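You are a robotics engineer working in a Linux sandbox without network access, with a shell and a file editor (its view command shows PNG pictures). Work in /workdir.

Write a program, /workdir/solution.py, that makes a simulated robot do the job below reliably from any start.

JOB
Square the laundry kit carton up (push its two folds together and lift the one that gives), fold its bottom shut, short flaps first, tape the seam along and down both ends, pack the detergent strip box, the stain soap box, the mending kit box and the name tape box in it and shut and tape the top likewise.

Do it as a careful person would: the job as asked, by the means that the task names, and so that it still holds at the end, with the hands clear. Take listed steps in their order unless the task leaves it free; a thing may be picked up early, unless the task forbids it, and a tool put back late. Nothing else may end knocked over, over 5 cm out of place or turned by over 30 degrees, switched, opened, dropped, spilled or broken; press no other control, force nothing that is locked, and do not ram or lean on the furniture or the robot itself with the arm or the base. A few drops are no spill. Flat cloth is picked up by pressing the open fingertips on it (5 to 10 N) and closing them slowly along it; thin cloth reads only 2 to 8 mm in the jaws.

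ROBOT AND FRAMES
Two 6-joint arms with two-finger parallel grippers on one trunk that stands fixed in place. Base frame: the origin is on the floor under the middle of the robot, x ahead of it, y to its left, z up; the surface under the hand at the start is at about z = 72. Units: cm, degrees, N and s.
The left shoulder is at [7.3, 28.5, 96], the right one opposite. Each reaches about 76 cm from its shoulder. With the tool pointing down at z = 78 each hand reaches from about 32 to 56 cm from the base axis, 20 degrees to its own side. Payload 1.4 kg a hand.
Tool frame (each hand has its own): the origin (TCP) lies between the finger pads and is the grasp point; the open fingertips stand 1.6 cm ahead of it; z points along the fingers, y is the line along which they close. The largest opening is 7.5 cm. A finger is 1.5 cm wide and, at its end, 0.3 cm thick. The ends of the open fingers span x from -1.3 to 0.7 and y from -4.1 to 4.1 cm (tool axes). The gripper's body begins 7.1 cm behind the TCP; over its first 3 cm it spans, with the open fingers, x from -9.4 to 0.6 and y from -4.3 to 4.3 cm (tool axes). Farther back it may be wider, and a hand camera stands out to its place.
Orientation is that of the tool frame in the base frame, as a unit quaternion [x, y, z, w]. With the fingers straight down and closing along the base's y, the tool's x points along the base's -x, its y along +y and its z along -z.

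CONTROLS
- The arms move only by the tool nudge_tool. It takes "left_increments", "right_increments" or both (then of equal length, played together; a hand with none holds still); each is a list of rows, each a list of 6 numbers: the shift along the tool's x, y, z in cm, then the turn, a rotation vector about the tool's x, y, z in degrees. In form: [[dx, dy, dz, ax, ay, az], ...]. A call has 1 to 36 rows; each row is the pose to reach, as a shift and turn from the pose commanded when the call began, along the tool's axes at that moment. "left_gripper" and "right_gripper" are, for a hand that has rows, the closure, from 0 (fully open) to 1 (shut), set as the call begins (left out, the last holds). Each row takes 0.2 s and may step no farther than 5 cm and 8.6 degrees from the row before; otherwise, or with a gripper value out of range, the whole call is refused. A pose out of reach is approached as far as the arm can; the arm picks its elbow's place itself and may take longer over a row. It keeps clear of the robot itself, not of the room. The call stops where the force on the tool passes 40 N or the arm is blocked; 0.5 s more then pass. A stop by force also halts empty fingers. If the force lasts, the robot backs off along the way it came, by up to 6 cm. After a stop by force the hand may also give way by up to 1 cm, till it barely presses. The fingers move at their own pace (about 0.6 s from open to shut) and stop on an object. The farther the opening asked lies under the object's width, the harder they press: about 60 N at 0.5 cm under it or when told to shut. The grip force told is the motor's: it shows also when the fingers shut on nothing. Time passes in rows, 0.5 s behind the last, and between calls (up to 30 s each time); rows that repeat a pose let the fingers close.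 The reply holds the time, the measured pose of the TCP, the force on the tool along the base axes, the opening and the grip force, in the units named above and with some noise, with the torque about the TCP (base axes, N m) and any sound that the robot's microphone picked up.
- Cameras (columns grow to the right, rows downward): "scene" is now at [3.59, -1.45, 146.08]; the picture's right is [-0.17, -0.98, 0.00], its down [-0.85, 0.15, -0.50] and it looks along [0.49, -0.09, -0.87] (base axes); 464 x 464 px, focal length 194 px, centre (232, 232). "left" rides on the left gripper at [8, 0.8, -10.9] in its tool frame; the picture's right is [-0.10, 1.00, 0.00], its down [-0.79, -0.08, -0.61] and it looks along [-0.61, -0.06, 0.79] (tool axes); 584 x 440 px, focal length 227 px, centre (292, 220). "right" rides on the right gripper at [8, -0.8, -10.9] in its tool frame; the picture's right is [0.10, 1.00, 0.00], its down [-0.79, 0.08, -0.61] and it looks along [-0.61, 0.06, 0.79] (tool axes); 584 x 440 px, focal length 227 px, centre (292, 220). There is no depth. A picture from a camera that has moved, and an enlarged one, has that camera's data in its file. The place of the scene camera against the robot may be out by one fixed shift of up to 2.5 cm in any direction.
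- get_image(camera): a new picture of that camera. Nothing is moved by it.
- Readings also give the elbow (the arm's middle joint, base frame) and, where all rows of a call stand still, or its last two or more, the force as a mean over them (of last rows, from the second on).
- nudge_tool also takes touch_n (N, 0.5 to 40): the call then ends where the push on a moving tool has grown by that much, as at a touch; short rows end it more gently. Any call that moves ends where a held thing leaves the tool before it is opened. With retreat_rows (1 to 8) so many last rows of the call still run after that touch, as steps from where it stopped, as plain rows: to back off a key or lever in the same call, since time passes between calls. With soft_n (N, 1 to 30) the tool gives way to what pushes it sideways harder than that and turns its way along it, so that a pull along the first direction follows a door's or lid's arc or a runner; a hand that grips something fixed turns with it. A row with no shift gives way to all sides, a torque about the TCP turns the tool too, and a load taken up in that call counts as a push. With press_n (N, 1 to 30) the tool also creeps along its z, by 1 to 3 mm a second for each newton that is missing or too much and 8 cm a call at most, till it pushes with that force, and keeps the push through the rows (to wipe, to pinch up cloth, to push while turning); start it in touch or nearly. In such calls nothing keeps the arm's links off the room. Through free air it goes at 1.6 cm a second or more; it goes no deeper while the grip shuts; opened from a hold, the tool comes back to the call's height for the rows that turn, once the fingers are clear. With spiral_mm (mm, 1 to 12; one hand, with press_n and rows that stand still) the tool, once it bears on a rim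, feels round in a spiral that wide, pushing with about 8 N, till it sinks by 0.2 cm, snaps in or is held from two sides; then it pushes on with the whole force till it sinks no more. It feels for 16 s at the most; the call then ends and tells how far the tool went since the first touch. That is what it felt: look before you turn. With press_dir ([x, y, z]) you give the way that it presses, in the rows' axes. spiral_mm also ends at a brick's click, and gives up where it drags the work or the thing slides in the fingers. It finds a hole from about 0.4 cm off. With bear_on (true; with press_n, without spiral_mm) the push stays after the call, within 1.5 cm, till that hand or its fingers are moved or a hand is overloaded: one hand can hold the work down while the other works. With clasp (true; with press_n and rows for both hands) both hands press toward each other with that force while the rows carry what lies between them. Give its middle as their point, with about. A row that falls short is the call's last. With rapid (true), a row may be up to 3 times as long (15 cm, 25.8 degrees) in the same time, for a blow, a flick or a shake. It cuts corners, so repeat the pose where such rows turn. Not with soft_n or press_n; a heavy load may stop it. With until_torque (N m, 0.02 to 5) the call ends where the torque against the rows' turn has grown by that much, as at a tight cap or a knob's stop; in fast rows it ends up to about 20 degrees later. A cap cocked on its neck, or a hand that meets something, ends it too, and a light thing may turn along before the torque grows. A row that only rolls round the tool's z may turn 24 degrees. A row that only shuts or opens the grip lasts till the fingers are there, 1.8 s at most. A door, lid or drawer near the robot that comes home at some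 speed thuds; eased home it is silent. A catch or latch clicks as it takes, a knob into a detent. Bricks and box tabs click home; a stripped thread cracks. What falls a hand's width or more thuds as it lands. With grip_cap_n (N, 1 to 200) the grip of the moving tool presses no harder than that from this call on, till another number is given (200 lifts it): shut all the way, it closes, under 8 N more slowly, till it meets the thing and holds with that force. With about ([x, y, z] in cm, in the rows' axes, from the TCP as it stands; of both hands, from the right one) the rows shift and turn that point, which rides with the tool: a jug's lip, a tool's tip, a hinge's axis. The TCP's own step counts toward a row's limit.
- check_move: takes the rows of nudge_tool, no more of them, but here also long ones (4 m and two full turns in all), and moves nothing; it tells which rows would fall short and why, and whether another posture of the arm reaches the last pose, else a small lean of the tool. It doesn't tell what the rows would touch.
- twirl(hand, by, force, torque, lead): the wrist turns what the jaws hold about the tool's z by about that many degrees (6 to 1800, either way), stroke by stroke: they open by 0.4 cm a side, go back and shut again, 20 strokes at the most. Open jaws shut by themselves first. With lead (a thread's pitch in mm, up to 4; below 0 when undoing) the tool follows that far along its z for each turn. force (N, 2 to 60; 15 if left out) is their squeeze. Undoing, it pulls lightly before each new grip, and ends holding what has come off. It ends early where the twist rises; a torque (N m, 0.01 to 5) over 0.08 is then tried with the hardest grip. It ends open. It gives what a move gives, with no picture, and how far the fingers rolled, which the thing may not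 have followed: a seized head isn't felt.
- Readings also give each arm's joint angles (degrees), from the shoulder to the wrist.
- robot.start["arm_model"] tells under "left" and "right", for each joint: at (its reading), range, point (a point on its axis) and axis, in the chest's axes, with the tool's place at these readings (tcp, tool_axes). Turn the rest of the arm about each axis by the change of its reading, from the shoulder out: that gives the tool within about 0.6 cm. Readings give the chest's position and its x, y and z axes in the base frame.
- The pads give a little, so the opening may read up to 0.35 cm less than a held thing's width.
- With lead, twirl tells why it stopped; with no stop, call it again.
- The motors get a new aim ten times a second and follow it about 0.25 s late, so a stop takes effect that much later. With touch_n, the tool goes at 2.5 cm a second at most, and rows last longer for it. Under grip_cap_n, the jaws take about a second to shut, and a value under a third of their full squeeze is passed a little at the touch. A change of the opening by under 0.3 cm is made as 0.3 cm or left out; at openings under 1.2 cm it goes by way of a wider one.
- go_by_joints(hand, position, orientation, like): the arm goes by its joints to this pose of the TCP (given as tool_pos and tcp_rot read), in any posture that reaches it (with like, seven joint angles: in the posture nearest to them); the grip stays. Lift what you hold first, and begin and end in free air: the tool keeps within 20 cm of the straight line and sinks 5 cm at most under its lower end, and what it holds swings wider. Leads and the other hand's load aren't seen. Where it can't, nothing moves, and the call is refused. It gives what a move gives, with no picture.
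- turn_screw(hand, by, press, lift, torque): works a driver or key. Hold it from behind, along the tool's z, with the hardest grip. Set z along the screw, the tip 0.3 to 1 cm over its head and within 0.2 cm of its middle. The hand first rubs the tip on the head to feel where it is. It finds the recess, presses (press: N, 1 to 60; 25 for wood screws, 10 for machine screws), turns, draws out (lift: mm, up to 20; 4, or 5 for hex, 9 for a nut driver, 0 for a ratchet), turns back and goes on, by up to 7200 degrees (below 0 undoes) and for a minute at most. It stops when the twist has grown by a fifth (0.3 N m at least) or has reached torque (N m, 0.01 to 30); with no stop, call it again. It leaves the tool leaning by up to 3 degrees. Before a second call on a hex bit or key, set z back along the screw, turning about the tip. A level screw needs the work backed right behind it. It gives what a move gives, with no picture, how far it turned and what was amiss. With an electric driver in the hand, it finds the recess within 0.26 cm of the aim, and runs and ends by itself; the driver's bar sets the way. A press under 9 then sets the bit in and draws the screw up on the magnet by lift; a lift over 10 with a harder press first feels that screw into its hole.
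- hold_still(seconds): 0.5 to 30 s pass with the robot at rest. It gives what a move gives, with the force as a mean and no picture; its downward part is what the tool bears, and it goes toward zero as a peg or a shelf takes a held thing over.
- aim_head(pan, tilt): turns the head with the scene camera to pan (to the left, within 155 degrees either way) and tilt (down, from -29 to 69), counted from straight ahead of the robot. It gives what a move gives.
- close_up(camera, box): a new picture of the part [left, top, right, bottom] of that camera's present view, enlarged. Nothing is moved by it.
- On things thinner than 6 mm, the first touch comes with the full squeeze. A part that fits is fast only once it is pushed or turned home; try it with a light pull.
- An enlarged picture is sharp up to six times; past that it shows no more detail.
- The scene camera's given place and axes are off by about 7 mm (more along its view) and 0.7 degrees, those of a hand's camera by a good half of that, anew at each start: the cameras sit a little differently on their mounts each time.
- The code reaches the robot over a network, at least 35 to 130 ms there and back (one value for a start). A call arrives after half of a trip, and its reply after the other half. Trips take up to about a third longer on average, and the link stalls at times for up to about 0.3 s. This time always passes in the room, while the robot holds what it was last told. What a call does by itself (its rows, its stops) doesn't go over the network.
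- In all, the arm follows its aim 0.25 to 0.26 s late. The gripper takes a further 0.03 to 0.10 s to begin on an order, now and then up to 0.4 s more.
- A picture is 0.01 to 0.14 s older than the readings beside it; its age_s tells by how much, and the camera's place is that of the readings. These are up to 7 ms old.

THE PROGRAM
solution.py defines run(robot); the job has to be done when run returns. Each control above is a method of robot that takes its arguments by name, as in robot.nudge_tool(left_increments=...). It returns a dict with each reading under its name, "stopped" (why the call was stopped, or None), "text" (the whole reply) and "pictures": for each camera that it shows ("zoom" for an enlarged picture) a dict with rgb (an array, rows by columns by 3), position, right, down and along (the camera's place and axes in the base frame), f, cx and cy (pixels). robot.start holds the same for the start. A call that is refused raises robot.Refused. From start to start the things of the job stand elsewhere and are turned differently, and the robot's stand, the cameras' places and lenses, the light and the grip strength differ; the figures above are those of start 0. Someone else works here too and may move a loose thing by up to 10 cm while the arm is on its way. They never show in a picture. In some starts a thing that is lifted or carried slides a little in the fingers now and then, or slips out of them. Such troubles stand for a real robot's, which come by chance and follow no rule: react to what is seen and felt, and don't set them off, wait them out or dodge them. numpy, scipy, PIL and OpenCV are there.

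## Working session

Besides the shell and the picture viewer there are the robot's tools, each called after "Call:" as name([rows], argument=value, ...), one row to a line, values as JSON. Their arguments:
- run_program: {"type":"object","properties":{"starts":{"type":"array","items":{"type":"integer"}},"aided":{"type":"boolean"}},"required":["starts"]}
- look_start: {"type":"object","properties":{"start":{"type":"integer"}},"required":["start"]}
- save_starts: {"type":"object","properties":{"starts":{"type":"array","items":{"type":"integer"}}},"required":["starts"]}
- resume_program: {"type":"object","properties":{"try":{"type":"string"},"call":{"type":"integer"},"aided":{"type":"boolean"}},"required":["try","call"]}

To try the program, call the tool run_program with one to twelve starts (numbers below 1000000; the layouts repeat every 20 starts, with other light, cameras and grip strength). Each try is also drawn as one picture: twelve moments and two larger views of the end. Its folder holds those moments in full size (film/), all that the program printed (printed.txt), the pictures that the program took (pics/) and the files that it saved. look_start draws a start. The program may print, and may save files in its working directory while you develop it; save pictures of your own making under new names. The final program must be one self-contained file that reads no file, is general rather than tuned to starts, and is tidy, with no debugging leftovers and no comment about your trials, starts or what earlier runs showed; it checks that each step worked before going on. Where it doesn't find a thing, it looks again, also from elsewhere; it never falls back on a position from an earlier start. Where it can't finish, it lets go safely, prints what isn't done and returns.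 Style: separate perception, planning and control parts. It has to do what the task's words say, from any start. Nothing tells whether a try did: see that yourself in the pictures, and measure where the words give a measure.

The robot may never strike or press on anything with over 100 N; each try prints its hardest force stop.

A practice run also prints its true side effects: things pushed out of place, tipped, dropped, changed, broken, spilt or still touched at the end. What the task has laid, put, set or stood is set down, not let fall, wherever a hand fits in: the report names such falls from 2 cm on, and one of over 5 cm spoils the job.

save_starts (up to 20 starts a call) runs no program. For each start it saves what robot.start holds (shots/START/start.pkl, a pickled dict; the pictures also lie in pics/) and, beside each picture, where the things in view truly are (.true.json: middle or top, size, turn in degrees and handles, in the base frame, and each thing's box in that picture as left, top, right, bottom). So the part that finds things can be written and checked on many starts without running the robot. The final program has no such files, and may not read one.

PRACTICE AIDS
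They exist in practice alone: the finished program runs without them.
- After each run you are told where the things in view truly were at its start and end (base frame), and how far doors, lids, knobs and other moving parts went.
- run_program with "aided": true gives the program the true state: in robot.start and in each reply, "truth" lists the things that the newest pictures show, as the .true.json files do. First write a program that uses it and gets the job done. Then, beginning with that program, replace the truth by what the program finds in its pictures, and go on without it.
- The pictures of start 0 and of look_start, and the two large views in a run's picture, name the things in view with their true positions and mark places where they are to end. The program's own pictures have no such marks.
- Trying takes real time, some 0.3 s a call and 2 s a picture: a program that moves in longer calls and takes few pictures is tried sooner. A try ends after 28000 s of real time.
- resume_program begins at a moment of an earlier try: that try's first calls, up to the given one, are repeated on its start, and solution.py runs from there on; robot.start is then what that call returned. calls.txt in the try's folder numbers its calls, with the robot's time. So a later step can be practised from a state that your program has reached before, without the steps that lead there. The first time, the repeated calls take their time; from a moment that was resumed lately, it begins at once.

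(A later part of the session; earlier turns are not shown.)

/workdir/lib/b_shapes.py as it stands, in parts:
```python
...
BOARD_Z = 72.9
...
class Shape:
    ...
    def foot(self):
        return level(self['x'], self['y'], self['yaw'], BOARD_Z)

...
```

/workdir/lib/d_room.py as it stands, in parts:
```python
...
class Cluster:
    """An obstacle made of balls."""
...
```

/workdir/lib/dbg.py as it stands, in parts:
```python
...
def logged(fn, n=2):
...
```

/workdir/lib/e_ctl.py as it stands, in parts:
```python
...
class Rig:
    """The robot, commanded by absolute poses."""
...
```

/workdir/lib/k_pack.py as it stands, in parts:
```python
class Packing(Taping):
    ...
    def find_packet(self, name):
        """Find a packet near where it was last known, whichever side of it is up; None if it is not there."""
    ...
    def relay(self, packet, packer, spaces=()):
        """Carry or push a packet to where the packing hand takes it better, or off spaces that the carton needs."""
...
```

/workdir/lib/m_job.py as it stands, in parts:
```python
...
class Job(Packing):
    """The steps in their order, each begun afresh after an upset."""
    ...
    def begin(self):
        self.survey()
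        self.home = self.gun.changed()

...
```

Call:
run_program(starts=[20,41,42,40,49,53], aided=true)

```text
start 20: the program ran to its end; ended at 229 s after 107 calls; force stops 0; side effects: none; picture: runs/145_start20/film.png
truly, at the start (base frame, cm): laundry kit carton middle [34.5, -21.4, 73.1], turned -137.0 degrees; detergent strip box middle [51.0, -18.0, 74.3], turned -47.0 degrees; laundry kit carton inside top [31.5, -18.1, 80.7], turned -137.0 degrees; stain soap box middle [59.0, -6.1, 74.4], turned 102.0 degrees; mending kit box middle [43.9, -6.5, 74.0], turned 53.0 degrees; name tape box middle [51.1, 6.4, 74.1], turned 61.0 degrees; laundry kit carton left bottom flap middle [31.3, -12.8, 73.7], turned to 0.0 degrees (shut 90.0, open 0.0); laundry kit carton front bottom flap middle [28.4, -14.9, 73.1], turned to 0.0 degrees (shut 90.0, open 0.0); laundry kit carton back wall middle [23.6, -31.6, 74.0], turned to 178.0 degrees (shut 90.0, open 0.0); black work board middle [29.0, -27.9, 72.4], turned -137.0 degrees; laundry kit carton back top flap middle [29.7, -38.1, 74.0], turned to 0.0 degrees (shut 90.0, open 0.0); laundry kit carton back bottom flap middle [17.5, -25.2, 74.0], turned to 0.0 degrees (shut 90.0, open 0.0); laundry kit carton left wall middle [37.1, -19.0, 73.7], turned to 2.0 degrees (shut 90.0, open 0.0); laundry kit carton front top flap middle [40.6, -27.8, 73.1], turned to 0.0 degrees (shut 90.0, open 0.0); laundry kit carton left top flap middle [42.9, -25.1, 73.7], turned to 0.0 degrees (shut 90.0, open 0.0); carton leaflet middle [55.5, -48.4, 85.3], turned -142.0 degrees
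truly, at the end (base frame, cm): laundry kit carton middle [27.9, -14.3, 73.1], turned -93.0 degrees; detergent strip box middle [57.4, -17.8, 74.3], turned 92.0 degrees; laundry kit carton inside top [23.4, -14.1, 80.7], turned -93.0 degrees; stain soap box middle [59.0, -6.1, 74.4], turned 102.0 degrees; mending kit box middle [43.7, 2.5, 74.0], turned 124.0 degrees; name tape box middle [51.1, 6.4, 74.1], turned 61.0 degrees; laundry kit carton back wall middle [27.0, -29.3, 74.0], turned to 178.0 degrees (shut 90.0, open 0.0); laundry kit carton back bottom flap middle [18.2, -28.8, 74.0], turned to 0.0 degrees (shut 90.0, open 0.0); black work board middle [29.0, -27.9, 72.4], turned -137.0 degrees; laundry kit carton back top flap middle [35.9, -29.8, 74.0], turned to 0.4 degrees (shut 90.0, open 0.0); laundry kit carton right top flap middle [35.3, -33.3, 73.3], turned to -0.0 degrees (shut 90.0, open 0.0); laundry kit carton front bottom flap middle [19.0, -13.8, 73.1], turned to 0.0 degrees (shut 90.0, open 0.0); laundry kit carton left wall middle [28.1, -10.8, 73.7], turned to 2.0 degrees (shut 90.0, open 0.0); laundry kit carton front top flap middle [36.8, -14.8, 73.1], turned to -0.0 degrees (shut 90.0, open 0.0); laundry kit carton left bottom flap middle [19.6, -10.3, 73.7], turned to 0.0 degrees (shut 90.0, open 0.0); laundry kit carton left top flap middle [36.6, -11.3, 73.7], turned to 0.4 degrees (shut 90.0, open 0.0)
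truly, parts that move: laundry kit carton left bottom flap turns from 90 (shut) to 0 (open) degrees: 0 at the start, 0 to 0 on the way, 0 at the end; laundry kit carton front bottom flap turns from 90 (shut) to 0 (open) degrees: 0 at the start, 0 to 0 on the way, 0 at the end; laundry kit carton back wall turns from 90 (shut) to 0 (open) degrees: 178 at the start, 178 to 178 on the way, 178 at the end; laundry kit carton back top flap turns from 90 (shut) to 0 (open) degrees: 0 at the start, 0 to 0.4 on the way, 0.4 at the end; laundry kit carton back bottom flap turns from 90 (shut) to 0 (open) degrees: 0 at the start, 0 to 0 on the way, 0 at the end; laundry kit carton left wall turns from 90 (shut) to 0 (open) degrees: 2 at the start, 2 to 2 on the way, 2 at the end; laundry kit carton front top flap turns from 90 (shut) to 0 (open) degrees: 0 at the start, 0 to 0 on the way, -0 at the end; laundry kit carton left top flap turns from 90 (shut) to 0 (open) degrees: 0 at the start, 0 to 0.4 on the way, 0.4 at the end
#106 222s clear_ | 26,-22/85 2,0,0,0,0 
Stopped: Can't pickle <class '<run_path>.Carton'>: import of module '<run_path>' failed. Not done: clear a place to work; square the carton up; stand

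start 41: the program ran to its end; ended at 1177 s after 624 calls; force stops 0; side effects: none; picture: runs/145_start41/film.png
truly, at the start (base frame, cm): laundry kit carton middle [29.7, -7.3, 73.1], turned -92.0 degrees; detergent strip box middle [41.5, 12.1, 74.3], turned -155.0 degrees; laundry kit carton inside top [25.3, -7.2, 80.7], turned -92.0 degrees; stain soap box middle [26.5, 25.6, 74.4], turned -90.0 degrees; mending kit box middle [29.8, 14.7, 74.0], turned -103.0 degrees; name tape box middle [19.8, 24.6, 74.1], turned 100.0 degrees; laundry kit carton left wall middle [29.8, -3.8, 73.7], turned to 2.0 degrees (shut 90.0, open 0.0); laundry kit carton left top flap middle [38.3, -4.1, 73.7], turned to 0.0 degrees (shut 90.0, open 0.0); laundry kit carton front top flap middle [38.6, -7.6, 73.1], turned to 0.0 degrees (shut 90.0, open 0.0); laundry kit carton left bottom flap middle [21.3, -3.5, 73.7], turned to 0.0 degrees (shut 90.0, open 0.0); black work board middle [30.4, -15.9, 72.4], turned -92.0 degrees; laundry kit carton front bottom flap middle [20.8, -7.0, 73.1], turned to 0.0 degrees (shut 90.0, open 0.0); laundry kit carton back wall middle [29.2, -22.3, 74.0], turned to 178.0 degrees (shut 90.0, open 0.0); laundry kit carton back top flap middle [38.1, -22.6, 74.0], turned to 0.0 degrees (shut 90.0, open 0.0); laundry kit carton back bottom flap middle [20.4, -22.0, 74.0], turned to 0.0 degrees (shut 90.0, open 0.0); laundry kit carton right wall middle [29.1, -25.8, 73.3], turned to 2.0 degrees (shut 90.0, open 0.0)
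truly, at the end (base frame, cm): laundry kit carton middle [35.2, 2.8, 78.1], turned -21.0 degrees; detergent strip box middle [35.8, -1.2, 75.0], turned 160.0 degrees; mending kit box middle [37.1, -3.0, 77.5], turned -20.0 degrees; name tape box middle [19.8, 24.6, 74.1], turned 100.0 degrees; laundry kit carton right top flap middle [45.0, -9.1, 86.1], turned to -29.5 degrees (shut 90.0, open 0.0); laundry kit carton left top flap middle [20.5, 0.1, 86.1], turned to -30.2 degrees (shut 90.0, open 0.0); laundry kit carton front top flap middle [35.6, 4.0, 86.8], turned to -19.0 degrees (shut 90.0, open 0.0); laundry kit carton back top flap middle [29.9, -12.9, 86.8], turned to -17.6 degrees (shut 90.0, open 0.0); carton leaflet middle [65.2, -17.9, 85.3], turned -86.0 degrees; laundry kit carton right wall middle [43.2, -8.5, 78.1], turned to 87.4 degrees (shut 90.0, open 0.0); laundry kit carton back wall middle [30.3, -11.8, 78.1], turned to 92.6 degrees (shut 90.0, open 0.0); laundry kit carton right bottom flap middle [39.6, -7.3, 73.5], turned to 90.0 degrees (shut 90.0, open 0.0); black work board middle [30.5, -15.9, 72.4], turned -92.0 degrees; red tape gun middle [28.9, -50.7, 75.8], turned 14.0 degrees
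truly, parts that move: laundry kit carton left wall turns from 90 (shut) to 0 (open) degrees: 2 at the start, 2 to 134.6 on the way, 87.4 at the end; laundry kit carton left top flap turns from 90 (shut) to 0 (open) degrees: 0 at the start, -55.6 to 1.6 on the way, -30.2 at the end; laundry kit carton front top flap turns from 90 (shut) to 0 (open) degrees: 0 at the start, -38.4 to 3.1 on the way, -19 at the end; laundry kit carton left bottom flap turns from 90 (shut) to 0 (open) degrees: 0 at the start, 0 to 162.4 on the way, 90 at the end; laundry kit carton front bottom flap turns from 90 (shut) to 0 (open) degrees: 0 at the start, -41.7 to 90.6 on the way, 90.3 at the end; laundry kit carton back wall turns from 90 (shut) to 0 (open) degrees: 178 at the start, 45.4 to 178 on the way, 92.6 at the end; laundry kit carton back top flap turns from 90 (shut) to 0 (open) degrees: 0 at the start, -36.1 to 1.8 on the way, -17.6 at the end; laundry kit carton back bottom flap turns from 90 (shut) to 0 (open) degrees: 0 at the start, -36.9 to 90.6 on the way, 90.3 at the end
#623 1176s pack 33,-5,78/-20 Lb=90 | 33,-4/-19 90,-30,-19,-27,-20 
Stopped: it went wrong too often. Not done: pack the four boxes; fold the top shut; tape the top; put the tape gun back.

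start 42: the program ran to its end; ended at 2015 s after 1025 calls; force stops 1, the hardest at 40 N; side effects: none; picture: runs/145_start42/film.png
truly, at the start (base frame, cm): laundry kit carton middle [34.8, -2.1, 73.1], turned -90.0 degrees; detergent strip box middle [54.9, 22.7, 74.1], turned 0.0 degrees; laundry kit carton inside top [30.4, -2.0, 80.7], turned -90.0 degrees; stain soap box middle [39.9, 16.8, 74.4], turned -84.0 degrees; mending kit box middle [31.0, 20.5, 74.0], turned -87.0 degrees; name tape box middle [33.1, 32.0, 74.1], turned -91.0 degrees; laundry kit carton front bottom flap middle [25.9, -2.0, 73.1], turned to 0.0 degrees (shut 90.0, open 0.0); laundry kit carton left bottom flap middle [26.3, 1.5, 73.7], turned to 0.0 degrees (shut 90.0, open 0.0); laundry kit carton back bottom flap middle [25.8, -17.0, 74.0], turned to 0.0 degrees (shut 90.0, open 0.0); laundry kit carton left wall middle [34.8, 1.4, 73.7], turned to 2.0 degrees (shut 90.0, open 0.0); black work board middle [35.7, -10.6, 72.4], turned -90.0 degrees; laundry kit carton back wall middle [34.7, -17.1, 74.0], turned to 178.0 degrees (shut 90.0, open 0.0); laundry kit carton right bottom flap middle [26.2, -20.5, 73.3], turned to -0.0 degrees (shut 90.0, open 0.0); laundry kit carton right wall middle [34.7, -20.6, 73.3], turned to 2.0 degrees (shut 90.0, open 0.0); laundry kit carton left top flap middle [43.3, 1.4, 73.7], turned to 0.0 degrees (shut 90.0, open 0.0); laundry kit carton front top flap middle [43.7, -2.1, 73.1], turned to 0.0 degrees (shut 90.0, open 0.0)
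truly, at the end (base frame, cm): laundry kit carton middle [30.2, -13.5, 78.1], turned 125.0 degrees; laundry kit carton right top flap middle [32.2, -3.1, 82.8], turned to 90.0 degrees (shut 90.0, open 0.0); laundry kit carton right wall middle [30.0, 0.0, 78.1], turned to 90.6 degrees (shut 90.0, open 0.0); laundry kit carton back top flap middle [39.7, -6.9, 83.2], turned to 90.3 degrees (shut 90.0, open 0.0); laundry kit carton front top flap middle [33.3, -11.3, 83.2], turned to 90.3 degrees (shut 90.0, open 0.0); laundry kit carton left top flap middle [40.8, -15.1, 82.3], turned to 98.3 degrees (shut 90.0, open 0.0); red tape gun middle [36.8, -43.4, 75.8], turned 0.0 degrees; laundry kit carton back wall middle [42.8, -4.7, 78.1], turned to 89.4 degrees (shut 90.0, open 0.0); laundry kit carton left wall middle [43.0, -18.2, 78.1], turned to 90.6 degrees (shut 90.0, open 0.0); black work board middle [35.9, -10.8, 72.4], turned -90.0 degrees; carton leaflet middle [66.4, -10.8, 85.3], turned -84.0 degrees
truly, parts that move: laundry kit carton front bottom flap turns from 90 (shut) to 0 (open) degrees: 0 at the start, -25.9 to 90.8 on the way, 90 at the end; laundry kit carton left bottom flap turns from 90 (shut) to 0 (open) degrees: 0 at the start, 0 to 162.3 on the way, 95.5 at the end; laundry kit carton back bottom flap turns from 90 (shut) to 0 (open) degrees: 0 at the start, -43.3 to 90.8 on the way, 90 at the end; laundry kit carton left wall turns from 90 (shut) to 0 (open) degrees: 2 at the start, 2 to 134.9 on the way, 90.6 at the end; laundry kit carton back wall turns from 90 (shut) to 0 (open) degrees: 178 at the start, 45.1 to 178 on the way, 89.4 at the end; laundry kit carton right bottom flap turns from 90 (shut) to 0 (open) degrees: -0 at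 the start, -0 to 161.9 on the way, 89.7 at the end; laundry kit carton right wall turns from 90 (shut) to 0 (open) degrees: 2 at the start, 2 to 134.9 on the way, 90.6 at the end; laundry kit carton left top flap turns from 90 (shut) to 0 (open) degrees: 0 at the start, -59.8 to 162 on the way, 98.3 at the end
  width 2.22 [-1. -2.  5.]
#1025 2015s finish 36,-9,78/-55 | 38,-9/-55 90,90,90,90,90

start 40: the program ran to its end; ended at 217 s after 112 calls; force stops 0; side effects: none; picture: runs/145_start40/film.png
truly, at the start (base frame, cm): detergent strip box middle [51.0, -18.0, 74.3], turned -47.0 degrees; laundry kit carton inside top [31.5, -18.1, 80.7], turned -137.0 degrees; stain soap box middle [59.0, -6.1, 74.4], turned 102.0 degrees; mending kit box middle [43.9, -6.5, 74.0], turned 53.0 degrees; name tape box middle [51.1, 6.4, 74.1], turned 61.0 degrees; laundry kit carton left bottom flap middle [31.3, -12.8, 73.7], turned to 0.0 degrees (shut 90.0, open 0.0); laundry kit carton back wall middle [23.6, -31.6, 74.0], turned to 178.0 degrees (shut 90.0, open 0.0); black work board middle [29.0, -27.9, 72.4], turned -137.0 degrees; laundry kit carton front bottom flap middle [28.4, -14.9, 73.1], turned to 0.0 degrees (shut 90.0, open 0.0); laundry kit carton back top flap middle [29.7, -38.1, 74.0], turned to 0.0 degrees (shut 90.0, open 0.0); laundry kit carton back bottom flap middle [17.5, -25.2, 74.0], turned to 0.0 degrees (shut 90.0, open 0.0); laundry kit carton left wall middle [37.1, -19.0, 73.7], turned to 2.0 degrees (shut 90.0, open 0.0); laundry kit carton front top flap middle [40.6, -27.8, 73.1], turned to 0.0 degrees (shut 90.0, open 0.0); laundry kit carton left top flap middle [42.9, -25.2, 73.7], turned to 0.0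 degrees (shut 90.0, open 0.0); carton leaflet middle [55.5, -48.5, 85.3], turned -142.0 degrees; red tape gun middle [5.2, -50.7, 75.8], turned -47.0 degrees
truly, at the end (base frame, cm): laundry kit carton middle [28.5, -14.0, 73.1], turned -94.0 degrees; detergent strip box middle [57.4, -18.1, 74.3], turned 32.0 degrees; laundry kit carton inside top [24.1, -13.7, 80.7], turned -94.0 degrees; stain soap box middle [59.0, -6.1, 74.4], turned 102.0 degrees; mending kit box middle [44.5, 2.3, 74.0], turned 125.0 degrees; name tape box middle [51.1, 6.4, 74.1], turned 61.0 degrees; laundry kit carton back wall middle [27.6, -29.0, 74.0], turned to 178.0 degrees (shut 90.0, open 0.0); laundry kit carton back top flap middle [36.4, -29.5, 74.0], turned to 0.4 degrees (shut 90.0, open 0.0); laundry kit carton right top flap middle [35.8, -33.0, 73.3], turned to -0.0 degrees (shut 90.0, open 0.0); black work board middle [29.0, -27.9, 72.4], turned -137.0 degrees; laundry kit carton left wall middle [28.7, -10.5, 73.7], turned to 2.0 degrees (shut 90.0, open 0.0); laundry kit carton left top flap middle [37.2, -11.0, 73.7], turned to 0.0 degrees (shut 90.0, open 0.0); laundry kit carton back bottom flap middle [18.7, -28.4, 74.0], turned to 0.0 degrees (shut 90.0, open 0.0); laundry kit carton left bottom flap middle [20.3, -10.0, 73.7], turned to 0.0 degrees (shut 90.0, open 0.0); laundry kit carton front top flap middle [37.4, -14.6, 73.1], turned to 0.0 degrees (shut 90.0, open 0.0); laundry kit carton front bottom flap middle [19.6, -13.5, 73.1], turned to 0.0 degrees (shut 90.0, open 0.0)
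truly, parts that move: laundry kit carton left bottom flap turns from 90 (shut) to 0 (open) degrees: 0 at the start, 0 to 0 on the way, 0 at the end; laundry kit carton back wall turns from 90 (shut) to 0 (open) degrees: 178 at the start, 178 to 178 on the way, 178 at the end; laundry kit carton front bottom flap turns from 90 (shut) to 0 (open) degrees: 0 at the start, 0 to 0 on the way, 0 at the end; laundry kit carton back top flap turns from 90 (shut) to 0 (open) degrees: 0 at the start, 0 to 0.4 on the way, 0.4 at the end; laundry kit carton back bottom flap turns from 90 (shut) to 0 (open) degrees: 0 at the start, 0 to 0 on the way, 0 at the end; laundry kit carton left wall turns from 90 (shut) to 0 (open) degrees: 2 at the start, 2 to 2 on the way, 2 at the end; laundry kit carton front top flap turns from 90 (shut) to 0 (open) degrees: 0 at the start, 0 to 0 on the way, 0 at the end; laundry kit carton left top flap turns from 90 (shut) to 0 (open) degrees: 0 at the start, 0 to 0 on the way, 0 at the end
#111 210s clear_ | 27,-22/84 2,0,0,0,0 
Stopped: Can't pickle <class '<run_path>.Carton'>: import of module '<run_path>' failed. Not done: clear a place to work; square the carton up; stand

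start 49: the program ran to its end; ended at 171 s after 75 calls; force stops 0; side effects: none; picture: runs/145_start49/film.png
truly, at the start (base frame, cm): detergent strip box middle [61.3, -19.2, 74.3], turned -7.0 degrees; laundry kit carton inside top [32.6, -18.3, 80.7], turned -135.0 degrees; stain soap box middle [55.6, 2.4, 74.4], turned -75.0 degrees; mending kit box middle [40.7, -3.8, 74.0], turned 131.0 degrees; name tape box middle [45.0, 4.0, 74.1], turned -138.0 degrees; laundry kit carton back top flap middle [31.5, -38.3, 74.0], turned to 0.0 degrees (shut 90.0, open 0.0); laundry kit carton front top flap middle [42.1, -27.7, 73.1], turned to 0.0 degrees (shut 90.0, open 0.0); laundry kit carton back wall middle [25.2, -32.1, 74.0], turned to 178.0 degrees (shut 90.0, open 0.0); black work board middle [30.5, -28.2, 72.4], turned -135.0 degrees; laundry kit carton left top flap middle [44.3, -25.0, 73.7], turned to 0.0 degrees (shut 90.0, open 0.0); laundry kit carton left wall middle [38.3, -19.0, 73.7], turned to 2.0 degrees (shut 90.0, open 0.0); laundry kit carton left bottom flap middle [32.3, -13.0, 73.7], turned to 0.0 degrees (shut 90.0, open 0.0); carton leaflet middle [50.9, -55.5, 85.3], turned -144.0 degrees; laundry kit carton front bottom flap middle [29.5, -15.2, 73.1], turned to 0.0 degrees (shut 90.0, open 0.0); laundry kit carton back bottom flap middle [18.9, -25.8, 74.0], turned to 0.0 degrees (shut 90.0, open 0.0); laundry kit carton right bottom flap middle [16.7, -28.6, 73.3], turned to -0.0 degrees (shut 90.0, open 0.0)
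truly, at the end (base frame, cm): detergent strip box middle [61.3, -19.2, 74.3], turned -7.0 degrees; laundry kit carton inside top [32.5, -13.7, 80.7], turned -117.0 degrees; stain soap box middle [55.6, 2.4, 74.4], turned -75.0 degrees; mending kit box middle [61.8, -8.6, 74.0], turned 32.0 degrees; name tape box middle [45.0, 4.0, 74.1], turned -138.0 degrees; laundry kit carton right wall middle [28.1, -32.3, 73.3], turned to 2.0 degrees (shut 90.0, open 0.0); laundry kit carton back wall middle [29.7, -29.1, 74.0], turned to 178.0 degrees (shut 90.0, open 0.0); laundry kit carton left wall middle [38.1, -12.6, 73.7], turned to 2.0 degrees (shut 90.0, open 0.0); laundry kit carton left bottom flap middle [30.5, -8.8, 73.7], turned to 0.0 degrees (shut 90.0, open 0.0); laundry kit carton back top flap middle [37.6, -33.1, 74.0], turned to 0.4 degrees (shut 90.0, open 0.0); black work board middle [30.5, -28.2, 72.4], turned -135.0 degrees; laundry kit carton back bottom flap middle [21.8, -25.1, 74.0], turned to 0.0 degrees (shut 90.0, open 0.0); laundry kit carton front bottom flap middle [28.6, -11.7, 73.1], turned to 0.0 degrees (shut 90.0, open 0.0); laundry kit carton left top flap middle [45.7, -16.5, 73.7], turned to 0.0 degrees (shut 90.0, open 0.0); laundry kit carton front top flap middle [44.4, -19.8, 73.1], turned to 0.0 degrees (shut 90.0, open 0.0); red tape gun middle [7.5, -51.8, 75.8], turned -45.0 degrees
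truly, parts that move: laundry kit carton back top flap turns from 90 (shut) to 0 (open) degrees: 0 at the start, 0 to 0.4 on the way, 0.4 at the end; laundry kit carton front top flap turns from 90 (shut) to 0 (open) degrees: 0 at the start, 0 to 0 on the way, 0 at the end; laundry kit carton back wall turns from 90 (shut) to 0 (open) degrees: 178 at the start, 178 to 178 on the way, 178 at the end; laundry kit carton left top flap turns from 90 (shut) to 0 (open) degrees: 0 at the start, 0 to 0 on the way, 0 at the end; laundry kit carton left wall turns from 90 (shut) to 0 (open) degrees: 2 at the start, 2 to 2 on the way, 2 at the end; laundry kit carton left bottom flap turns from 90 (shut) to 0 (open) degrees: 0 at the start, 0 to 0 on the way, 0 at the end; laundry kit carton front bottom flap turns from 90 (shut) to 0 (open) degrees: 0 at the start, 0 to 0 on the way, 0 at the end; laundry kit carton back bottom flap turns from 90 (shut) to 0 (open) degrees: 0 at the start, 0 to 0 on the way, 0 at the end
#74 169s clear_ | 33,-22/64 2,0,0,0,0 
Stopped: Can't pickle <class '<run_path>.Carton'>: import of module '<run_path>' failed. Not done: clear a place to work; square the carton up; stand

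start 53: the program ran to its end; ended at 1769 s after 837 calls; force stops 0; side effects: none; picture: runs/145_start53/film.png
truly, at the start (base frame, cm): laundry kit carton middle [34.1, -8.1, 73.1], turned -91.0 degrees; detergent strip box middle [50.5, 15.6, 74.3], turned 104.0 degrees; laundry kit carton inside top [29.7, -8.0, 80.7], turned -91.0 degrees; stain soap box middle [33.7, 25.9, 74.4], turned -167.0 degrees; mending kit box middle [30.7, 14.5, 74.0], turned -88.0 degrees; name tape box middle [23.3, 16.7, 74.1], turned -94.0 degrees; black work board middle [34.9, -16.6, 72.4], turned -91.0 degrees; laundry kit carton back wall middle [33.8, -23.1, 74.0], turned to 178.0 degrees (shut 90.0, open 0.0); laundry kit carton left wall middle [34.2, -4.6, 73.7], turned to 2.0 degrees (shut 90.0, open 0.0); laundry kit carton front top flap middle [43.0, -8.3, 73.1], turned to 0.0 degrees (shut 90.0, open 0.0); laundry kit carton back top flap middle [42.7, -23.3, 74.0], turned to 0.0 degrees (shut 90.0, open 0.0); laundry kit carton left top flap middle [42.7, -4.8, 73.7], turned to 0.0 degrees (shut 90.0, open 0.0); laundry kit carton front bottom flap middle [25.3, -7.9, 73.1], turned to 0.0 degrees (shut 90.0, open 0.0); laundry kit carton back bottom flap middle [24.9, -22.9, 74.0], turned to 0.0 degrees (shut 90.0, open 0.0); laundry kit carton left bottom flap middle [25.7, -4.4, 73.7], turned to 0.0 degrees (shut 90.0, open 0.0); carton leaflet middle [64.6, -16.3, 85.3], turned -90.0 degrees
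truly, at the end (base frame, cm): laundry kit carton middle [30.6, -14.7, 78.1], turned 128.0 degrees; laundry kit carton right top flap middle [32.2, -4.4, 82.8], turned to 90.0 degrees (shut 90.0, open 0.0); laundry kit carton left top flap middle [41.4, -16.0, 82.3], turned to 97.8 degrees (shut 90.0, open 0.0); laundry kit carton front top flap middle [33.6, -12.4, 83.2], turned to 90.3 degrees (shut 90.0, open 0.0); laundry kit carton back top flap middle [40.0, -8.0, 83.2], turned to 90.3 degrees (shut 90.0, open 0.0); laundry kit carton left wall middle [43.6, -19.0, 78.1], turned to 91.4 degrees (shut 90.0, open 0.0); laundry kit carton right wall middle [30.0, -1.3, 78.1], turned to 91.4 degrees (shut 90.0, open 0.0); black work board middle [35.0, -16.7, 72.4], turned -91.0 degrees; laundry kit carton back wall middle [43.0, -5.7, 78.1], turned to 88.6 degrees (shut 90.0, open 0.0); red tape gun middle [34.1, -49.5, 75.8], turned -1.0 degrees; carton leaflet middle [64.6, -16.3, 85.3], turned -90.0 degrees
truly, parts that move: laundry kit carton back wall turns from 90 (shut) to 0 (open) degrees: 178 at the start, 45.4 to 178 on the way, 88.6 at the end; laundry kit carton left wall turns from 90 (shut) to 0 (open) degrees: 2 at the start, 2 to 134.6 on the way, 91.4 at the end; laundry kit carton front top flap turns from 90 (shut) to 0 (open) degrees: 0 at the start, -41.3 to 91.4 on the way, 90.3 at the end; laundry kit carton back top flap turns from 90 (shut) to 0 (open) degrees: 0 at the start, -39.9 to 90.3 on the way, 90.3 at the end; laundry kit carton left top flap turns from 90 (shut) to 0 (open) degrees: 0 at the start, -61.2 to 161 on the way, 97.8 at the end; laundry kit carton front bottom flap turns from 90 (shut) to 0 (open) degrees: 0 at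 the start, -38.2 to 90.6 on the way, 90 at the end; laundry kit carton back bottom flap turns from 90 (shut) to 0 (open) degrees: 0 at the start, -39 to 90.7 on the way, 90 at the end; laundry kit carton left bottom flap turns from 90 (shut) to 0 (open) degrees: 0 at the start, -0.2 to 165.9 on the way, 97.5 at the end
  width 2.19 [1. 0. 0.]
#837 1768s finish 37,-10,78/-53 | 37,-11/-54 90,90,90,90,90
```

```bash
cd /workdir; for s in 20 40 49; do echo == $s; cut -c1-150 runs/145_start$s/log.txt | head -40; done; echo == 41; cut -c1-170 runs/145_start41/log.txt | tail -36; grep -n "def flat" -A22 lib/dbg.py
```

```text
== 20
#25 62s begin | 28,-27/41 2,0,0,0,0 
  relay mendi left 0.9 ((0, 0.0), -2.6, 6, 8) [ 44.   2. -60.]
  relay deter right 1.1 ((0, 0.0), 0, 0, -8) [ 57. -19.  90.]
  shove carto right 3.7 [ 16.8 -12.8   0. ] 4.5 [ 6. 34.  6.] 17.9 16.0
  stroke [ 0.   0.  -0.5] [-1.  0.  1.]
-0.2 [ 0.1 -0.  -0.2] [ 0.  1. -1.]
  bring [-1.9  1.   0. ] 8 (np.float64(-2.611897151669152), (0, 20, 22), (25, -7))
  shove carto right 0.7 [-18.6 -11.    0. ] 6.5 [-91.  10. -46.] 16.0 9.6
  stroke [ 0.  -0.1 -0.7] [-0. -0.  2.]
-0.4 [ 0.1 -0.2 -0.4] [-0. -1.  0.]
  bring [-3.6  2.7  0. ] 26 (np.float64(-2.0146538160944747), (0, 10, 13), (0, -7))
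  shove carto right 3.3 [-18.6 -11.    0. ] 6.5 [57. 10. 12.] 10.9 4.0
  stroke [ 0.1  0.1 -0.8] [1. 0. 1.]
-0.5 [ 0.1 -0.1 -0.3] [-0. -0.  0.]
  bring [-5.5  3.1  0. ] 44 (np.float64(0.3690493261893584), (0, 0, 13), (-25, -7))
#106 222s clear_ | 26,-22/85 2,0,0,0,0 
Stopped: Can't pickle <class '<run_path>.Carton'>: import of module '<run_path>' failed. Not done: clear a place to work; square the carton up; stand 
== 40
#25 58s begin | 28,-27/41 2,0,0,0,0 
  relay mendi left 0.3 ((0, 0.0), -2.6, -6, 8) [ 45.   2. -60.]
  relay deter right 1.0 ((0, 0.0), 0, 36, -8) [ 57. -19.  30.]
  shove carto right 0.0 [-18.6  -7.3   0. ] 6.5 [ -3.  10. 180.] 16.7 7.7
  stroke [ 0.1 -0.  -0.2] [ 2. -0.  3.]
0.2 [-0.1 -0.1  0.1] [ 1. -1.  0.]
  bring [-3.5  3.1  0. ] 19 (np.float64(-1.588846583146088), (0, 10, 13), (0, -7))
  shove carto right 3.5 [-18.6 -11.    0. ] 6.5 [ 56.  10. -34.] 11.2 3.8
  stroke [ 0.  -0.  -0.4] [1. 1. 4.]
-0.0 [ 0.1 -0.1  0.1] [-1. -1.  1.]
  bring [-5.2  3.7  0. ] 37 (np.float64(-0.10140314697721275), (0, 10, 13), (-25, -7))
  shove carto right 2.7 [-18.6 -11.    0. ] 2.5 [ 21.  22. -24.] 5.4 4.8
  stroke [-0.   0.  -0.3] [0. 0. 2.]
0.2 [-0.  -0.1  0.3] [ 0. -1. -1.]
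  bring [-5.9  3.6  0. ] 43 (np.float64(0.7604383286002678), (12, 0, 13), (-25, -7))
#111 210s clear_ | 27,-22/84 2,0,0,0,0 
Stopped: Can't pickle <class '<run_path>.Carton'>: import of module '<run_path>' failed. Not done: clear a place to work; square the carton up; stand 
== 49
  fit tape g 0.49 11 (0, 0, 1)
#28 70s begin | 31,-27/45 2,0,0,0,0 
  relay mendi right 2.0 ((180, 0.0), 0, 36, 0) [62. -8. 30.]
  shove carto right 1.5 [-18.6  -9.1   0. ] 6.5 [-86.  10.   4.] 12.1 3.4
  stroke [-0.  -0.1 -0.6] [1. 0. 0.]
-0.2 [ 0.1 -0.1 -0.4] [-0. -1.  1.]
  bring [-1.7  4.3  0. ] 16 (np.float64(0.691622756489658), (0, 10, 22), (-25, -7))
  shove carto right 2.8 [-18.6  -1.8   0. ] 2.5 [-75.  10. 180.] 4.4 1.7
  stroke [-0.  -0.  -0.7] [2. 0. 4.]
-0.2 [-0.1 -0.1 -0.2] [-0.  0.  0.]
  bring [-2.3  6.3  0. ] 18 (np.float64(1.9600151460080228), (0, 10, 22), (-25, -7))
#74 169s clear_ | 33,-22/64 2,0,0,0,0 
Stopped: Can't pickle <class '<run_path>.Carton'>: import of module '<run_path>' failed. Not done: clear a place to work; square the carton up; stand 
== 41
  pair 0.3 ((85, 7), (85, 0))
  flared [-30, -19, -27, -20]
#454 924s open_w 33,-5,78/-20 Bt=-18 Ft=-19 Lt=-30 Rb=97 Rt=-30 | 33,-3/-18 90,-30,-19,-27,-20 
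  pack deter 1.4 ((0, 0.0), 0, 6, -7)
  stow [ 0.  12.  18.   2.2] depth 0.5
  inside 6.3 0.0 0.0 0.0
#477 968s pack 33,-5,78/-20 Rb=92 | 33,-3/-18 90,-30,-19,-27,-20 
  pack stain 1.0 ((0, 0.0), -2.6, 0, 0)
  confirm stain soap box 0.59 0.59 [0. 0.] 2
  stow [-2.6  0.  18.   2.2] depth -0.4
  inside 7.0 2.4 0.0 0.0
#498 1011s pack 33,-5,78/-20 | 33,-3/-18 90,-30,-19,-27,-20 
  pack mendi 2.1 ((180, 0.0), -1.3, 24, 0)
  stow [-1.3 12.  13.   3.8] depth -0.1
  inside 3.7 1.6 7.2 0.0
#519 1049s pack 33,-5,78/-20 | 33,-3/-18 90,-30,-19,-27,-20 
  pack name  -2.9 ((0, 0.0), 1.3, 12, -7)
  relay name  left -0.0 ((0, 1.4), 1.3, -12, -11) [ 27.  25. -60.]
the name tape box was not gripped; trying again
  pack name  -3.0 ((0, 0.0), 1.3, 12, -7)
  relay name  left -0.2 ((0, 1.4), 1.3, -12, -11) [31. 19.  0.]
the name tape box was not gripped; trying again
  pack name  -3.0 ((0, 0.0), 1.3, 12, -7)
  relay name  left -0.7 ((0, 1.4), 1.3, -12, -11) [ 29.  25. -30.]
the name tape box was not gripped; trying again
  pack name  -2.9 ((0, 0.0), 0, 0, -7)
  relay name  left -0.6 ((0, 1.4), 1.3, -6, -11) [29. 19. 30.]
the name tape box was not gripped; trying again
  pack name  -2.7 ((0, 0.0), 1.3, 6, -7)
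  relay name  left -1.2 ((0, 1.4), 1.3, -6, -11) [35. 23.  0.]
the name tape box was not gripped; trying again
  pack name  -2.8 ((0, 0.0), 1.3, 6, -7)
  relay name  left -1.4 ((0, 1.4), 1.3, -12, -11) [ 31.  21. -30.]
the name tape box was not gripped; trying again
#623 1176s pack 33,-5,78/-20 Lb=90 | 33,-4/-19 90,-30,-19,-27,-20 
Stopped: it went wrong too often. Not done: pack the four boxes; fold the top shut; tape the top; put the tape gun back.
47:def flat(o):
48-    if isinstance(o, (Shape, Arm, Kinematics)): return ('obj', type(o).__name__, flat(o.__dict__))
49-    if isinstance(o, dict): return {k: flat(v) for k, v in o.items()}
50-    return o
51-def unflat(o):
52-    if isinstance(o, tuple) and len(o) == 3 and isinstance(o[0], str) and o[0] == 'obj':
53-        x = object.__new__(globals()[o[1]]); x.__dict__.update(unflat(o[2])); return x
54-    if isinstance(o, dict): return {k: unflat(v) for k, v in o.items()}
55-    return o
56-def mark(self, tag=''):
57-    self.saved = getattr(self, 'saved', {})
58-    self.saved[self.n] = pickle.dumps(flat({k: v for k, v in self.__dict__.items() if k not in SKIP + ('left', 'right')}))
59-    pickle.dump(self.saved, open('state.pkl', 'wb'))
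60-def resumed(cls, robot, run='', at=None):
61-    import glob, os
62-    best = []
63-    for f in [f for f in sorted(glob.glob(f'/workdir/runs/{run}*/state.pkl'))[::-1] if int(f.split('/')[3].split('_')[0]) >= 75][:200]:
64-        for n, b in pickle.load(open(f, 'rb')).items():
65-            if at and n != at: continue
66-            arms = pickle.loads(b)['arms']
67-            best.append((round(sum(np.abs(a[2]['q'] - a[2]['offsets'] - np.array(robot.start[s + '_joint angles'])[Kinematics.USED]).sum() for s, a in arms.items()), 1), len(best), os.path.dirname(f), n))
68-    miss, _, d, n = min(best); print('resumed', d[-11:], n, miss)
69-    class R: start = pickle.load(open(f"/workdir/shots/{int(d.split('start')[1]) % 40}/start.pkl", 'rb'))
```

```bash
cd /workdir; grep -n "^SKIP" lib/dbg.py; sed -i "s/SKIP + ('left', 'right')/SKIP + ('left', 'right', 'lies')/" lib/dbg.py; cat > lib/x3.py <<'EOF'

def run(robot):
    def go():
        g = Job(robot); g.begin()
        away = [Cluster(np.array([[22, 24, BOARD_Z + 1, 11.0]]))]
        for n in ('mending kit box', 'stain soap box'):
            g.relay(g.find_packet(n), 'left', away)
        for g.upsets in range(3):
            p = g.find_packet('name tape box'); print('believed', p.foot[:2, 3].round(2), round(p['yaw']), p.up)
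            Rig.VERBOSE = True
            try:
                g.relay(p, 'left'); break
            except Upset as e: print(e)
            finally: Rig.VERBOSE = False
        p = g.find_packet('name tape box'); print('END', p.foot[:2, 3].round(2), round(p['yaw']), p.up)
    logged(go, 1)
EOF
./mkj x3
```

```text
46:SKIP = ('steps', 'robot', 'lenses', 'reply', 'saved')
```

Call:
run_program(starts=[41,21], aided=true)

```text
start 41: the program ran to its end; ended at 177 s after 81 calls; force stops 0; side effects: none; picture: runs/146_start41/film.png
truly, at the start (base frame, cm): laundry kit carton middle [29.7, -7.3, 73.1], turned -92.0 degrees; detergent strip box middle [41.5, 12.1, 74.3], turned -155.0 degrees; laundry kit carton inside top [25.3, -7.2, 80.7], turned -92.0 degrees; stain soap box middle [26.5, 25.6, 74.4], turned -90.0 degrees; mending kit box middle [29.8, 14.7, 74.0], turned -103.0 degrees; name tape box middle [19.8, 24.6, 74.1], turned 100.0 degrees; laundry kit carton left wall middle [29.8, -3.8, 73.7], turned to 2.0 degrees (shut 90.0, open 0.0); laundry kit carton left top flap middle [38.3, -4.1, 73.7], turned to 0.0 degrees (shut 90.0, open 0.0); laundry kit carton front top flap middle [38.6, -7.6, 73.1], turned to 0.0 degrees (shut 90.0, open 0.0); laundry kit carton left bottom flap middle [21.3, -3.5, 73.7], turned to 0.0 degrees (shut 90.0, open 0.0); black work board middle [30.4, -15.9, 72.4], turned -92.0 degrees; laundry kit carton front bottom flap middle [20.8, -7.0, 73.1], turned to 0.0 degrees (shut 90.0, open 0.0); laundry kit carton back wall middle [29.2, -22.3, 74.0], turned to 178.0 degrees (shut 90.0, open 0.0); laundry kit carton back top flap middle [38.1, -22.6, 74.0], turned to 0.0 degrees (shut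 90.0, open 0.0); laundry kit carton back bottom flap middle [20.4, -22.0, 74.0], turned to 0.0 degrees (shut 90.0, open 0.0); laundry kit carton right wall middle [29.1, -25.8, 73.3], turned to 2.0 degrees (shut 90.0, open 0.0)
truly, at the end (base frame, cm): detergent strip box middle [41.5, 12.1, 74.3], turned -155.0 degrees; laundry kit carton inside top [25.3, -7.2, 80.7], turned -92.0 degrees; stain soap box middle [29.3, 10.1, 74.4], turned 29.0 degrees; mending kit box middle [41.5, 23.5, 74.0], turned -2.0 degrees; name tape box middle [26.1, 24.0, 74.1], turned 119.0 degrees; laundry kit carton left bottom flap middle [21.3, -3.5, 73.7], turned to 0.0 degrees (shut 90.0, open 0.0); laundry kit carton left wall middle [29.8, -3.8, 73.7], turned to 2.0 degrees (shut 90.0, open 0.0); black work board middle [30.4, -15.9, 72.4], turned -92.0 degrees; laundry kit carton back bottom flap middle [20.4, -22.0, 74.0], turned to 0.0 degrees (shut 90.0, open 0.0); laundry kit carton back wall middle [29.2, -22.3, 74.0], turned to 178.0 degrees (shut 90.0, open 0.0); laundry kit carton left top flap middle [38.3, -4.1, 73.7], turned to 0.0 degrees (shut 90.0, open 0.0); laundry kit carton front top flap middle [38.6, -7.6, 73.1], turned to 0.0 degrees (shut 90.0, open 0.0); laundry kit carton right wall middle [29.1, -25.8, 73.3], turned to 2.0 degrees (shut 90.0, open 0.0); laundry kit carton back top flap middle [38.1, -22.6, 74.0], turned to 0.0 degrees (shut 90.0, open 0.0)
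truly, parts that move: laundry kit carton left wall turns from 90 (shut) to 0 (open) degrees: 2 at the start, 2 to 2 on the way, 2 at the end; laundry kit carton left top flap turns from 90 (shut) to 0 (open) degrees: 0 at the start, 0 to 0 on the way, 0 at the end; laundry kit carton front top flap turns from 90 (shut) to 0 (open) degrees: 0 at the start, 0 to 0 on the way, 0 at the end; laundry kit carton left bottom flap turns from 90 (shut) to 0 (open) degrees: 0 at the start, 0 to 0 on the way, 0 at the end; laundry kit carton front bottom flap turns from 90 (shut) to 0 (open) degrees: 0 at the start, 0 to 0 on the way, 0 at the end; laundry kit carton back wall turns from 90 (shut) to 0 (open) degrees: 178 at the start, 178 to 178 on the way, 178 at the end; laundry kit carton back top flap turns from 90 (shut) to 0 (open) degrees: 0 at the start, 0 to 0 on the way, 0 at the end; laundry kit carton back bottom flap turns from 90 (shut) to 0 (open) degrees: 0 at the start, 0 to 0 on the way, 0 at the end
END [25.63 24.92] -60 2

start 21: the program ran to its end; ended at 157 s after 75 calls; force stops 0; side effects: none; picture: runs/146_start21/film.png
truly, at the start (base frame, cm): laundry kit carton middle [29.7, -7.3, 73.1], turned -92.0 degrees; detergent strip box middle [41.5, 12.1, 74.3], turned -155.0 degrees; laundry kit carton inside top [25.2, -7.2, 80.7], turned -92.0 degrees; stain soap box middle [26.6, 25.6, 74.4], turned -90.0 degrees; mending kit box middle [29.8, 14.7, 74.0], turned -103.0 degrees; name tape box middle [19.8, 24.6, 74.1], turned 100.0 degrees; laundry kit carton left wall middle [29.8, -3.8, 73.7], turned to 2.0 degrees (shut 90.0, open 0.0); laundry kit carton left top flap middle [38.3, -4.1, 73.7], turned to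 0.0 degrees (shut 90.0, open 0.0); laundry kit carton front top flap middle [38.6, -7.6, 73.1], turned to 0.0 degrees (shut 90.0, open 0.0); black work board middle [30.4, -15.9, 72.4], turned -92.0 degrees; laundry kit carton back wall middle [29.2, -22.3, 74.0], turned to 178.0 degrees (shut 90.0, open 0.0); laundry kit carton left bottom flap middle [21.3, -3.6, 73.7], turned to 0.0 degrees (shut 90.0, open 0.0); laundry kit carton front bottom flap middle [20.8, -7.1, 73.1], turned to 0.0 degrees (shut 90.0, open 0.0); laundry kit carton back top flap middle [38.1, -22.6, 74.0], turned to 0.0 degrees (shut 90.0, open 0.0); laundry kit carton back bottom flap middle [20.3, -22.0, 74.0], turned to 0.0 degrees (shut 90.0, open 0.0); carton leaflet middle [65.2, -17.9, 85.3], turned -86.0 degrees
truly, at the end (base frame, cm): laundry kit carton middle [29.7, -7.3, 73.1], turned -92.0 degrees; detergent strip box middle [41.5, 12.1, 74.3], turned -155.0 degrees; laundry kit carton inside top [25.2, -7.2, 80.7], turned -92.0 degrees; stain soap box middle [29.6, 10.2, 74.4], turned -151.0 degrees; mending kit box middle [41.4, 23.5, 74.0], turned -3.0 degrees; name tape box middle [25.7, 24.1, 74.1], turned 119.0 degrees; laundry kit carton right wall middle [29.1, -25.9, 73.3], turned to 2.0 degrees (shut 90.0, open 0.0); laundry kit carton back wall middle [29.2, -22.3, 74.0], turned to 178.0 degrees (shut 90.0, open 0.0); laundry kit carton back bottom flap middle [20.3, -22.0, 74.0], turned to 0.0 degrees (shut 90.0, open 0.0); laundry kit carton right top flap middle [37.6, -26.1, 73.3], turned to -0.0 degrees (shut 90.0, open 0.0); laundry kit carton back top flap middle [38.1, -22.6, 74.0], turned to 0.0 degrees (shut 90.0, open 0.0); black work board middle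 [30.4, -15.9, 72.4], turned -92.0 degrees; red tape gun middle [29.7, -48.8, 75.8], turned -2.0 degrees; laundry kit carton front bottom flap middle [20.8, -7.1, 73.1], turned to 0.0 degrees (shut 90.0, open 0.0); laundry kit carton front top flap middle [38.6, -7.6, 73.1], turned to 0.0 degrees (shut 90.0, open 0.0); laundry kit carton left wall middle [29.8, -3.8, 73.7], turned to 2.0 degrees (shut 90.0, open 0.0)
truly, parts that move: laundry kit carton left wall turns from 90 (shut) to 0 (open) degrees: 2 at the start, 2 to 2 on the way, 2 at the end; laundry kit carton left top flap turns from 90 (shut) to 0 (open) degrees: 0 at the start, 0 to 0 on the way, 0 at the end; laundry kit carton front top flap turns from 90 (shut) to 0 (open) degrees: 0 at the start, 0 to 0 on the way, 0 at the end; laundry kit carton back wall turns from 90 (shut) to 0 (open) degrees: 178 at the start, 178 to 178 on the way, 178 at the end; laundry kit carton left bottom flap turns from 90 (shut) to 0 (open) degrees: 0 at the start, 0 to 0 on the way, 0 at the end; laundry kit carton front bottom flap turns from 90 (shut) to 0 (open) degrees: 0 at the start, 0 to 0 on the way, 0 at the end; laundry kit carton back top flap turns from 90 (shut) to 0 (open) degrees: 0 at the start, 0 to 0 on the way, 0 at the end; laundry kit carton back bottom flap turns from 90 (shut) to 0 (open) degrees: 0 at the start, 0 to 0 on the way, 0 at the end
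END [25.35 24.84] -60 2
```

```bash
cd /workdir; for s in 41 21; do cut -c1-190 runs/146_start$s/log.txt | head -34; done; grep -n "^TIP" lib/a_geo.py
```

```text
  relay mendi left 4.2 ((180, 0.0), -1.3, 18, 0) [41. 25.  0.]
  relay stain left 1.0 ((0, 0.0), 0, -6, 0) [29. 11. 30.]
  confirm stain soap box 0.74 0.74 [0. 0.] 2
believed [18.49 25.8 ] -84 2
  relay name  None -4.0 None None
  shove name  left -0.2 [-4.5 -0.4  0. ] 9 [  1.  22. 180.] 50.6 30.2
#59 L p=17.8,28.8,79.4 c=17.8,28.9,79.3 F=0,0,0 Lw=2  
  confirm name tape box 0.39 0.7 [2.6 6.5] 2
the name tape box has been moved
believed [19.06 25.38] -78 2
  relay name  left -0.0 ((0, 1.4), 1.3, -12, -11) [ 25.  25. -60.]
#65 L p=21.7,24.6,79.2 c=21.7,24.6,79.2 F=-0,0,0 w=7.49 Lw=2  
#68 L p=21.3,24.5,77.0 c=21.3,24.6,76.9 F=0,1,1 w=7.49 Lw=2  
#70 L p=20.9,24.5,74.2 c=20.9,24.5,74.2 F=0,0,0 w=7.49 Lw=2  STOP ow 7: the arm would meet the robot's body; short by 0.4 cm and q=[ 33.  24. 140.  32.  91. -47.]
#71 L p=20.8,24.5,74.2 c=20.9,24.5,74.2 F=0,-0,1 w=3.5 Lw=2  
#72 L p=21.8,24.6,78.9 c=21.8,24.7,79.1 F=-0,-1,-1 w=3.42 Lw=2  
#74 L p=25.9,24.0,77.6 c=25.9,23.9,77.8 F=-1,1,0 w=3.42 Lw=2  
#75 L p=26.0,23.9,74.2 c=25.9,23.9,74.2 F=1,-1,0 w=3.46 Lw=2  STOP in row 9 (left hand): the force on the tool changed by as much
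#76 L p=25.9,23.9,74.2 c=25.9,23.9,74.2 F=0,-1,-0 w=5.62 Lw=2  
#77 L p=25.9,23.8,80.1 c=25.9,23.9,80.2 F=-0,-1,-0 w=5.62 Lw=2  
END [25.63 24.92] -60 2
  relay mendi left 4.3 ((180, 0.0), -1.3, 18, 0) [41. 24.  0.]
  relay stain left 1.4 ((180, 0.0), 0, -6, 0) [29. 11. 30.]
believed [19.51 25.09] -80 2
  relay name  left 0.6 ((0, 1.4), 0, -12, -11) [ 25.  25. -60.]
#60 L p=21.8,25.6,79.3 c=21.9,25.5,79.2 F=1,0,0 w=7.38  
  confirm name tape box 0.67 0.67 [0. 0.] 3
#64 L p=21.6,25.4,77.0 c=21.6,25.3,76.8 F=-1,0,0 w=7.38 Lw=2  
#65 L p=21.1,25.3,73.8 c=21.0,25.2,73.7 F=-0,0,0 w=7.38  
#66 L p=20.8,25.3,73.8 c=21.0,25.2,73.7 F=-0,-1,2 w=3.54  
#67 L p=21.8,25.3,78.5 c=21.9,25.4,78.6 F=0,0,0 w=3.37 Lw=2  
#68 L p=25.5,24.7,77.8 c=25.4,24.7,77.8 F=-1,-0,0 w=3.37  
#69 L p=25.4,24.8,74.1 c=25.4,24.7,74.1 F=0,1,-1 w=3.37 Lw=2  STOP in row 10 (left hand): the force on the tool changed by as muc
#70 L p=25.5,24.7,74.1 c=25.4,24.7,74.1 F=-1,1,0 w=5.58 Lw=2  
#71 L p=25.5,24.7,79.9 c=25.4,24.7,80.1 F=0,0,-1 w=5.58 Lw=2  
END [25.35 24.84] -60 2
101:TIP = np.array([-0.3, 0, 1.6])
```

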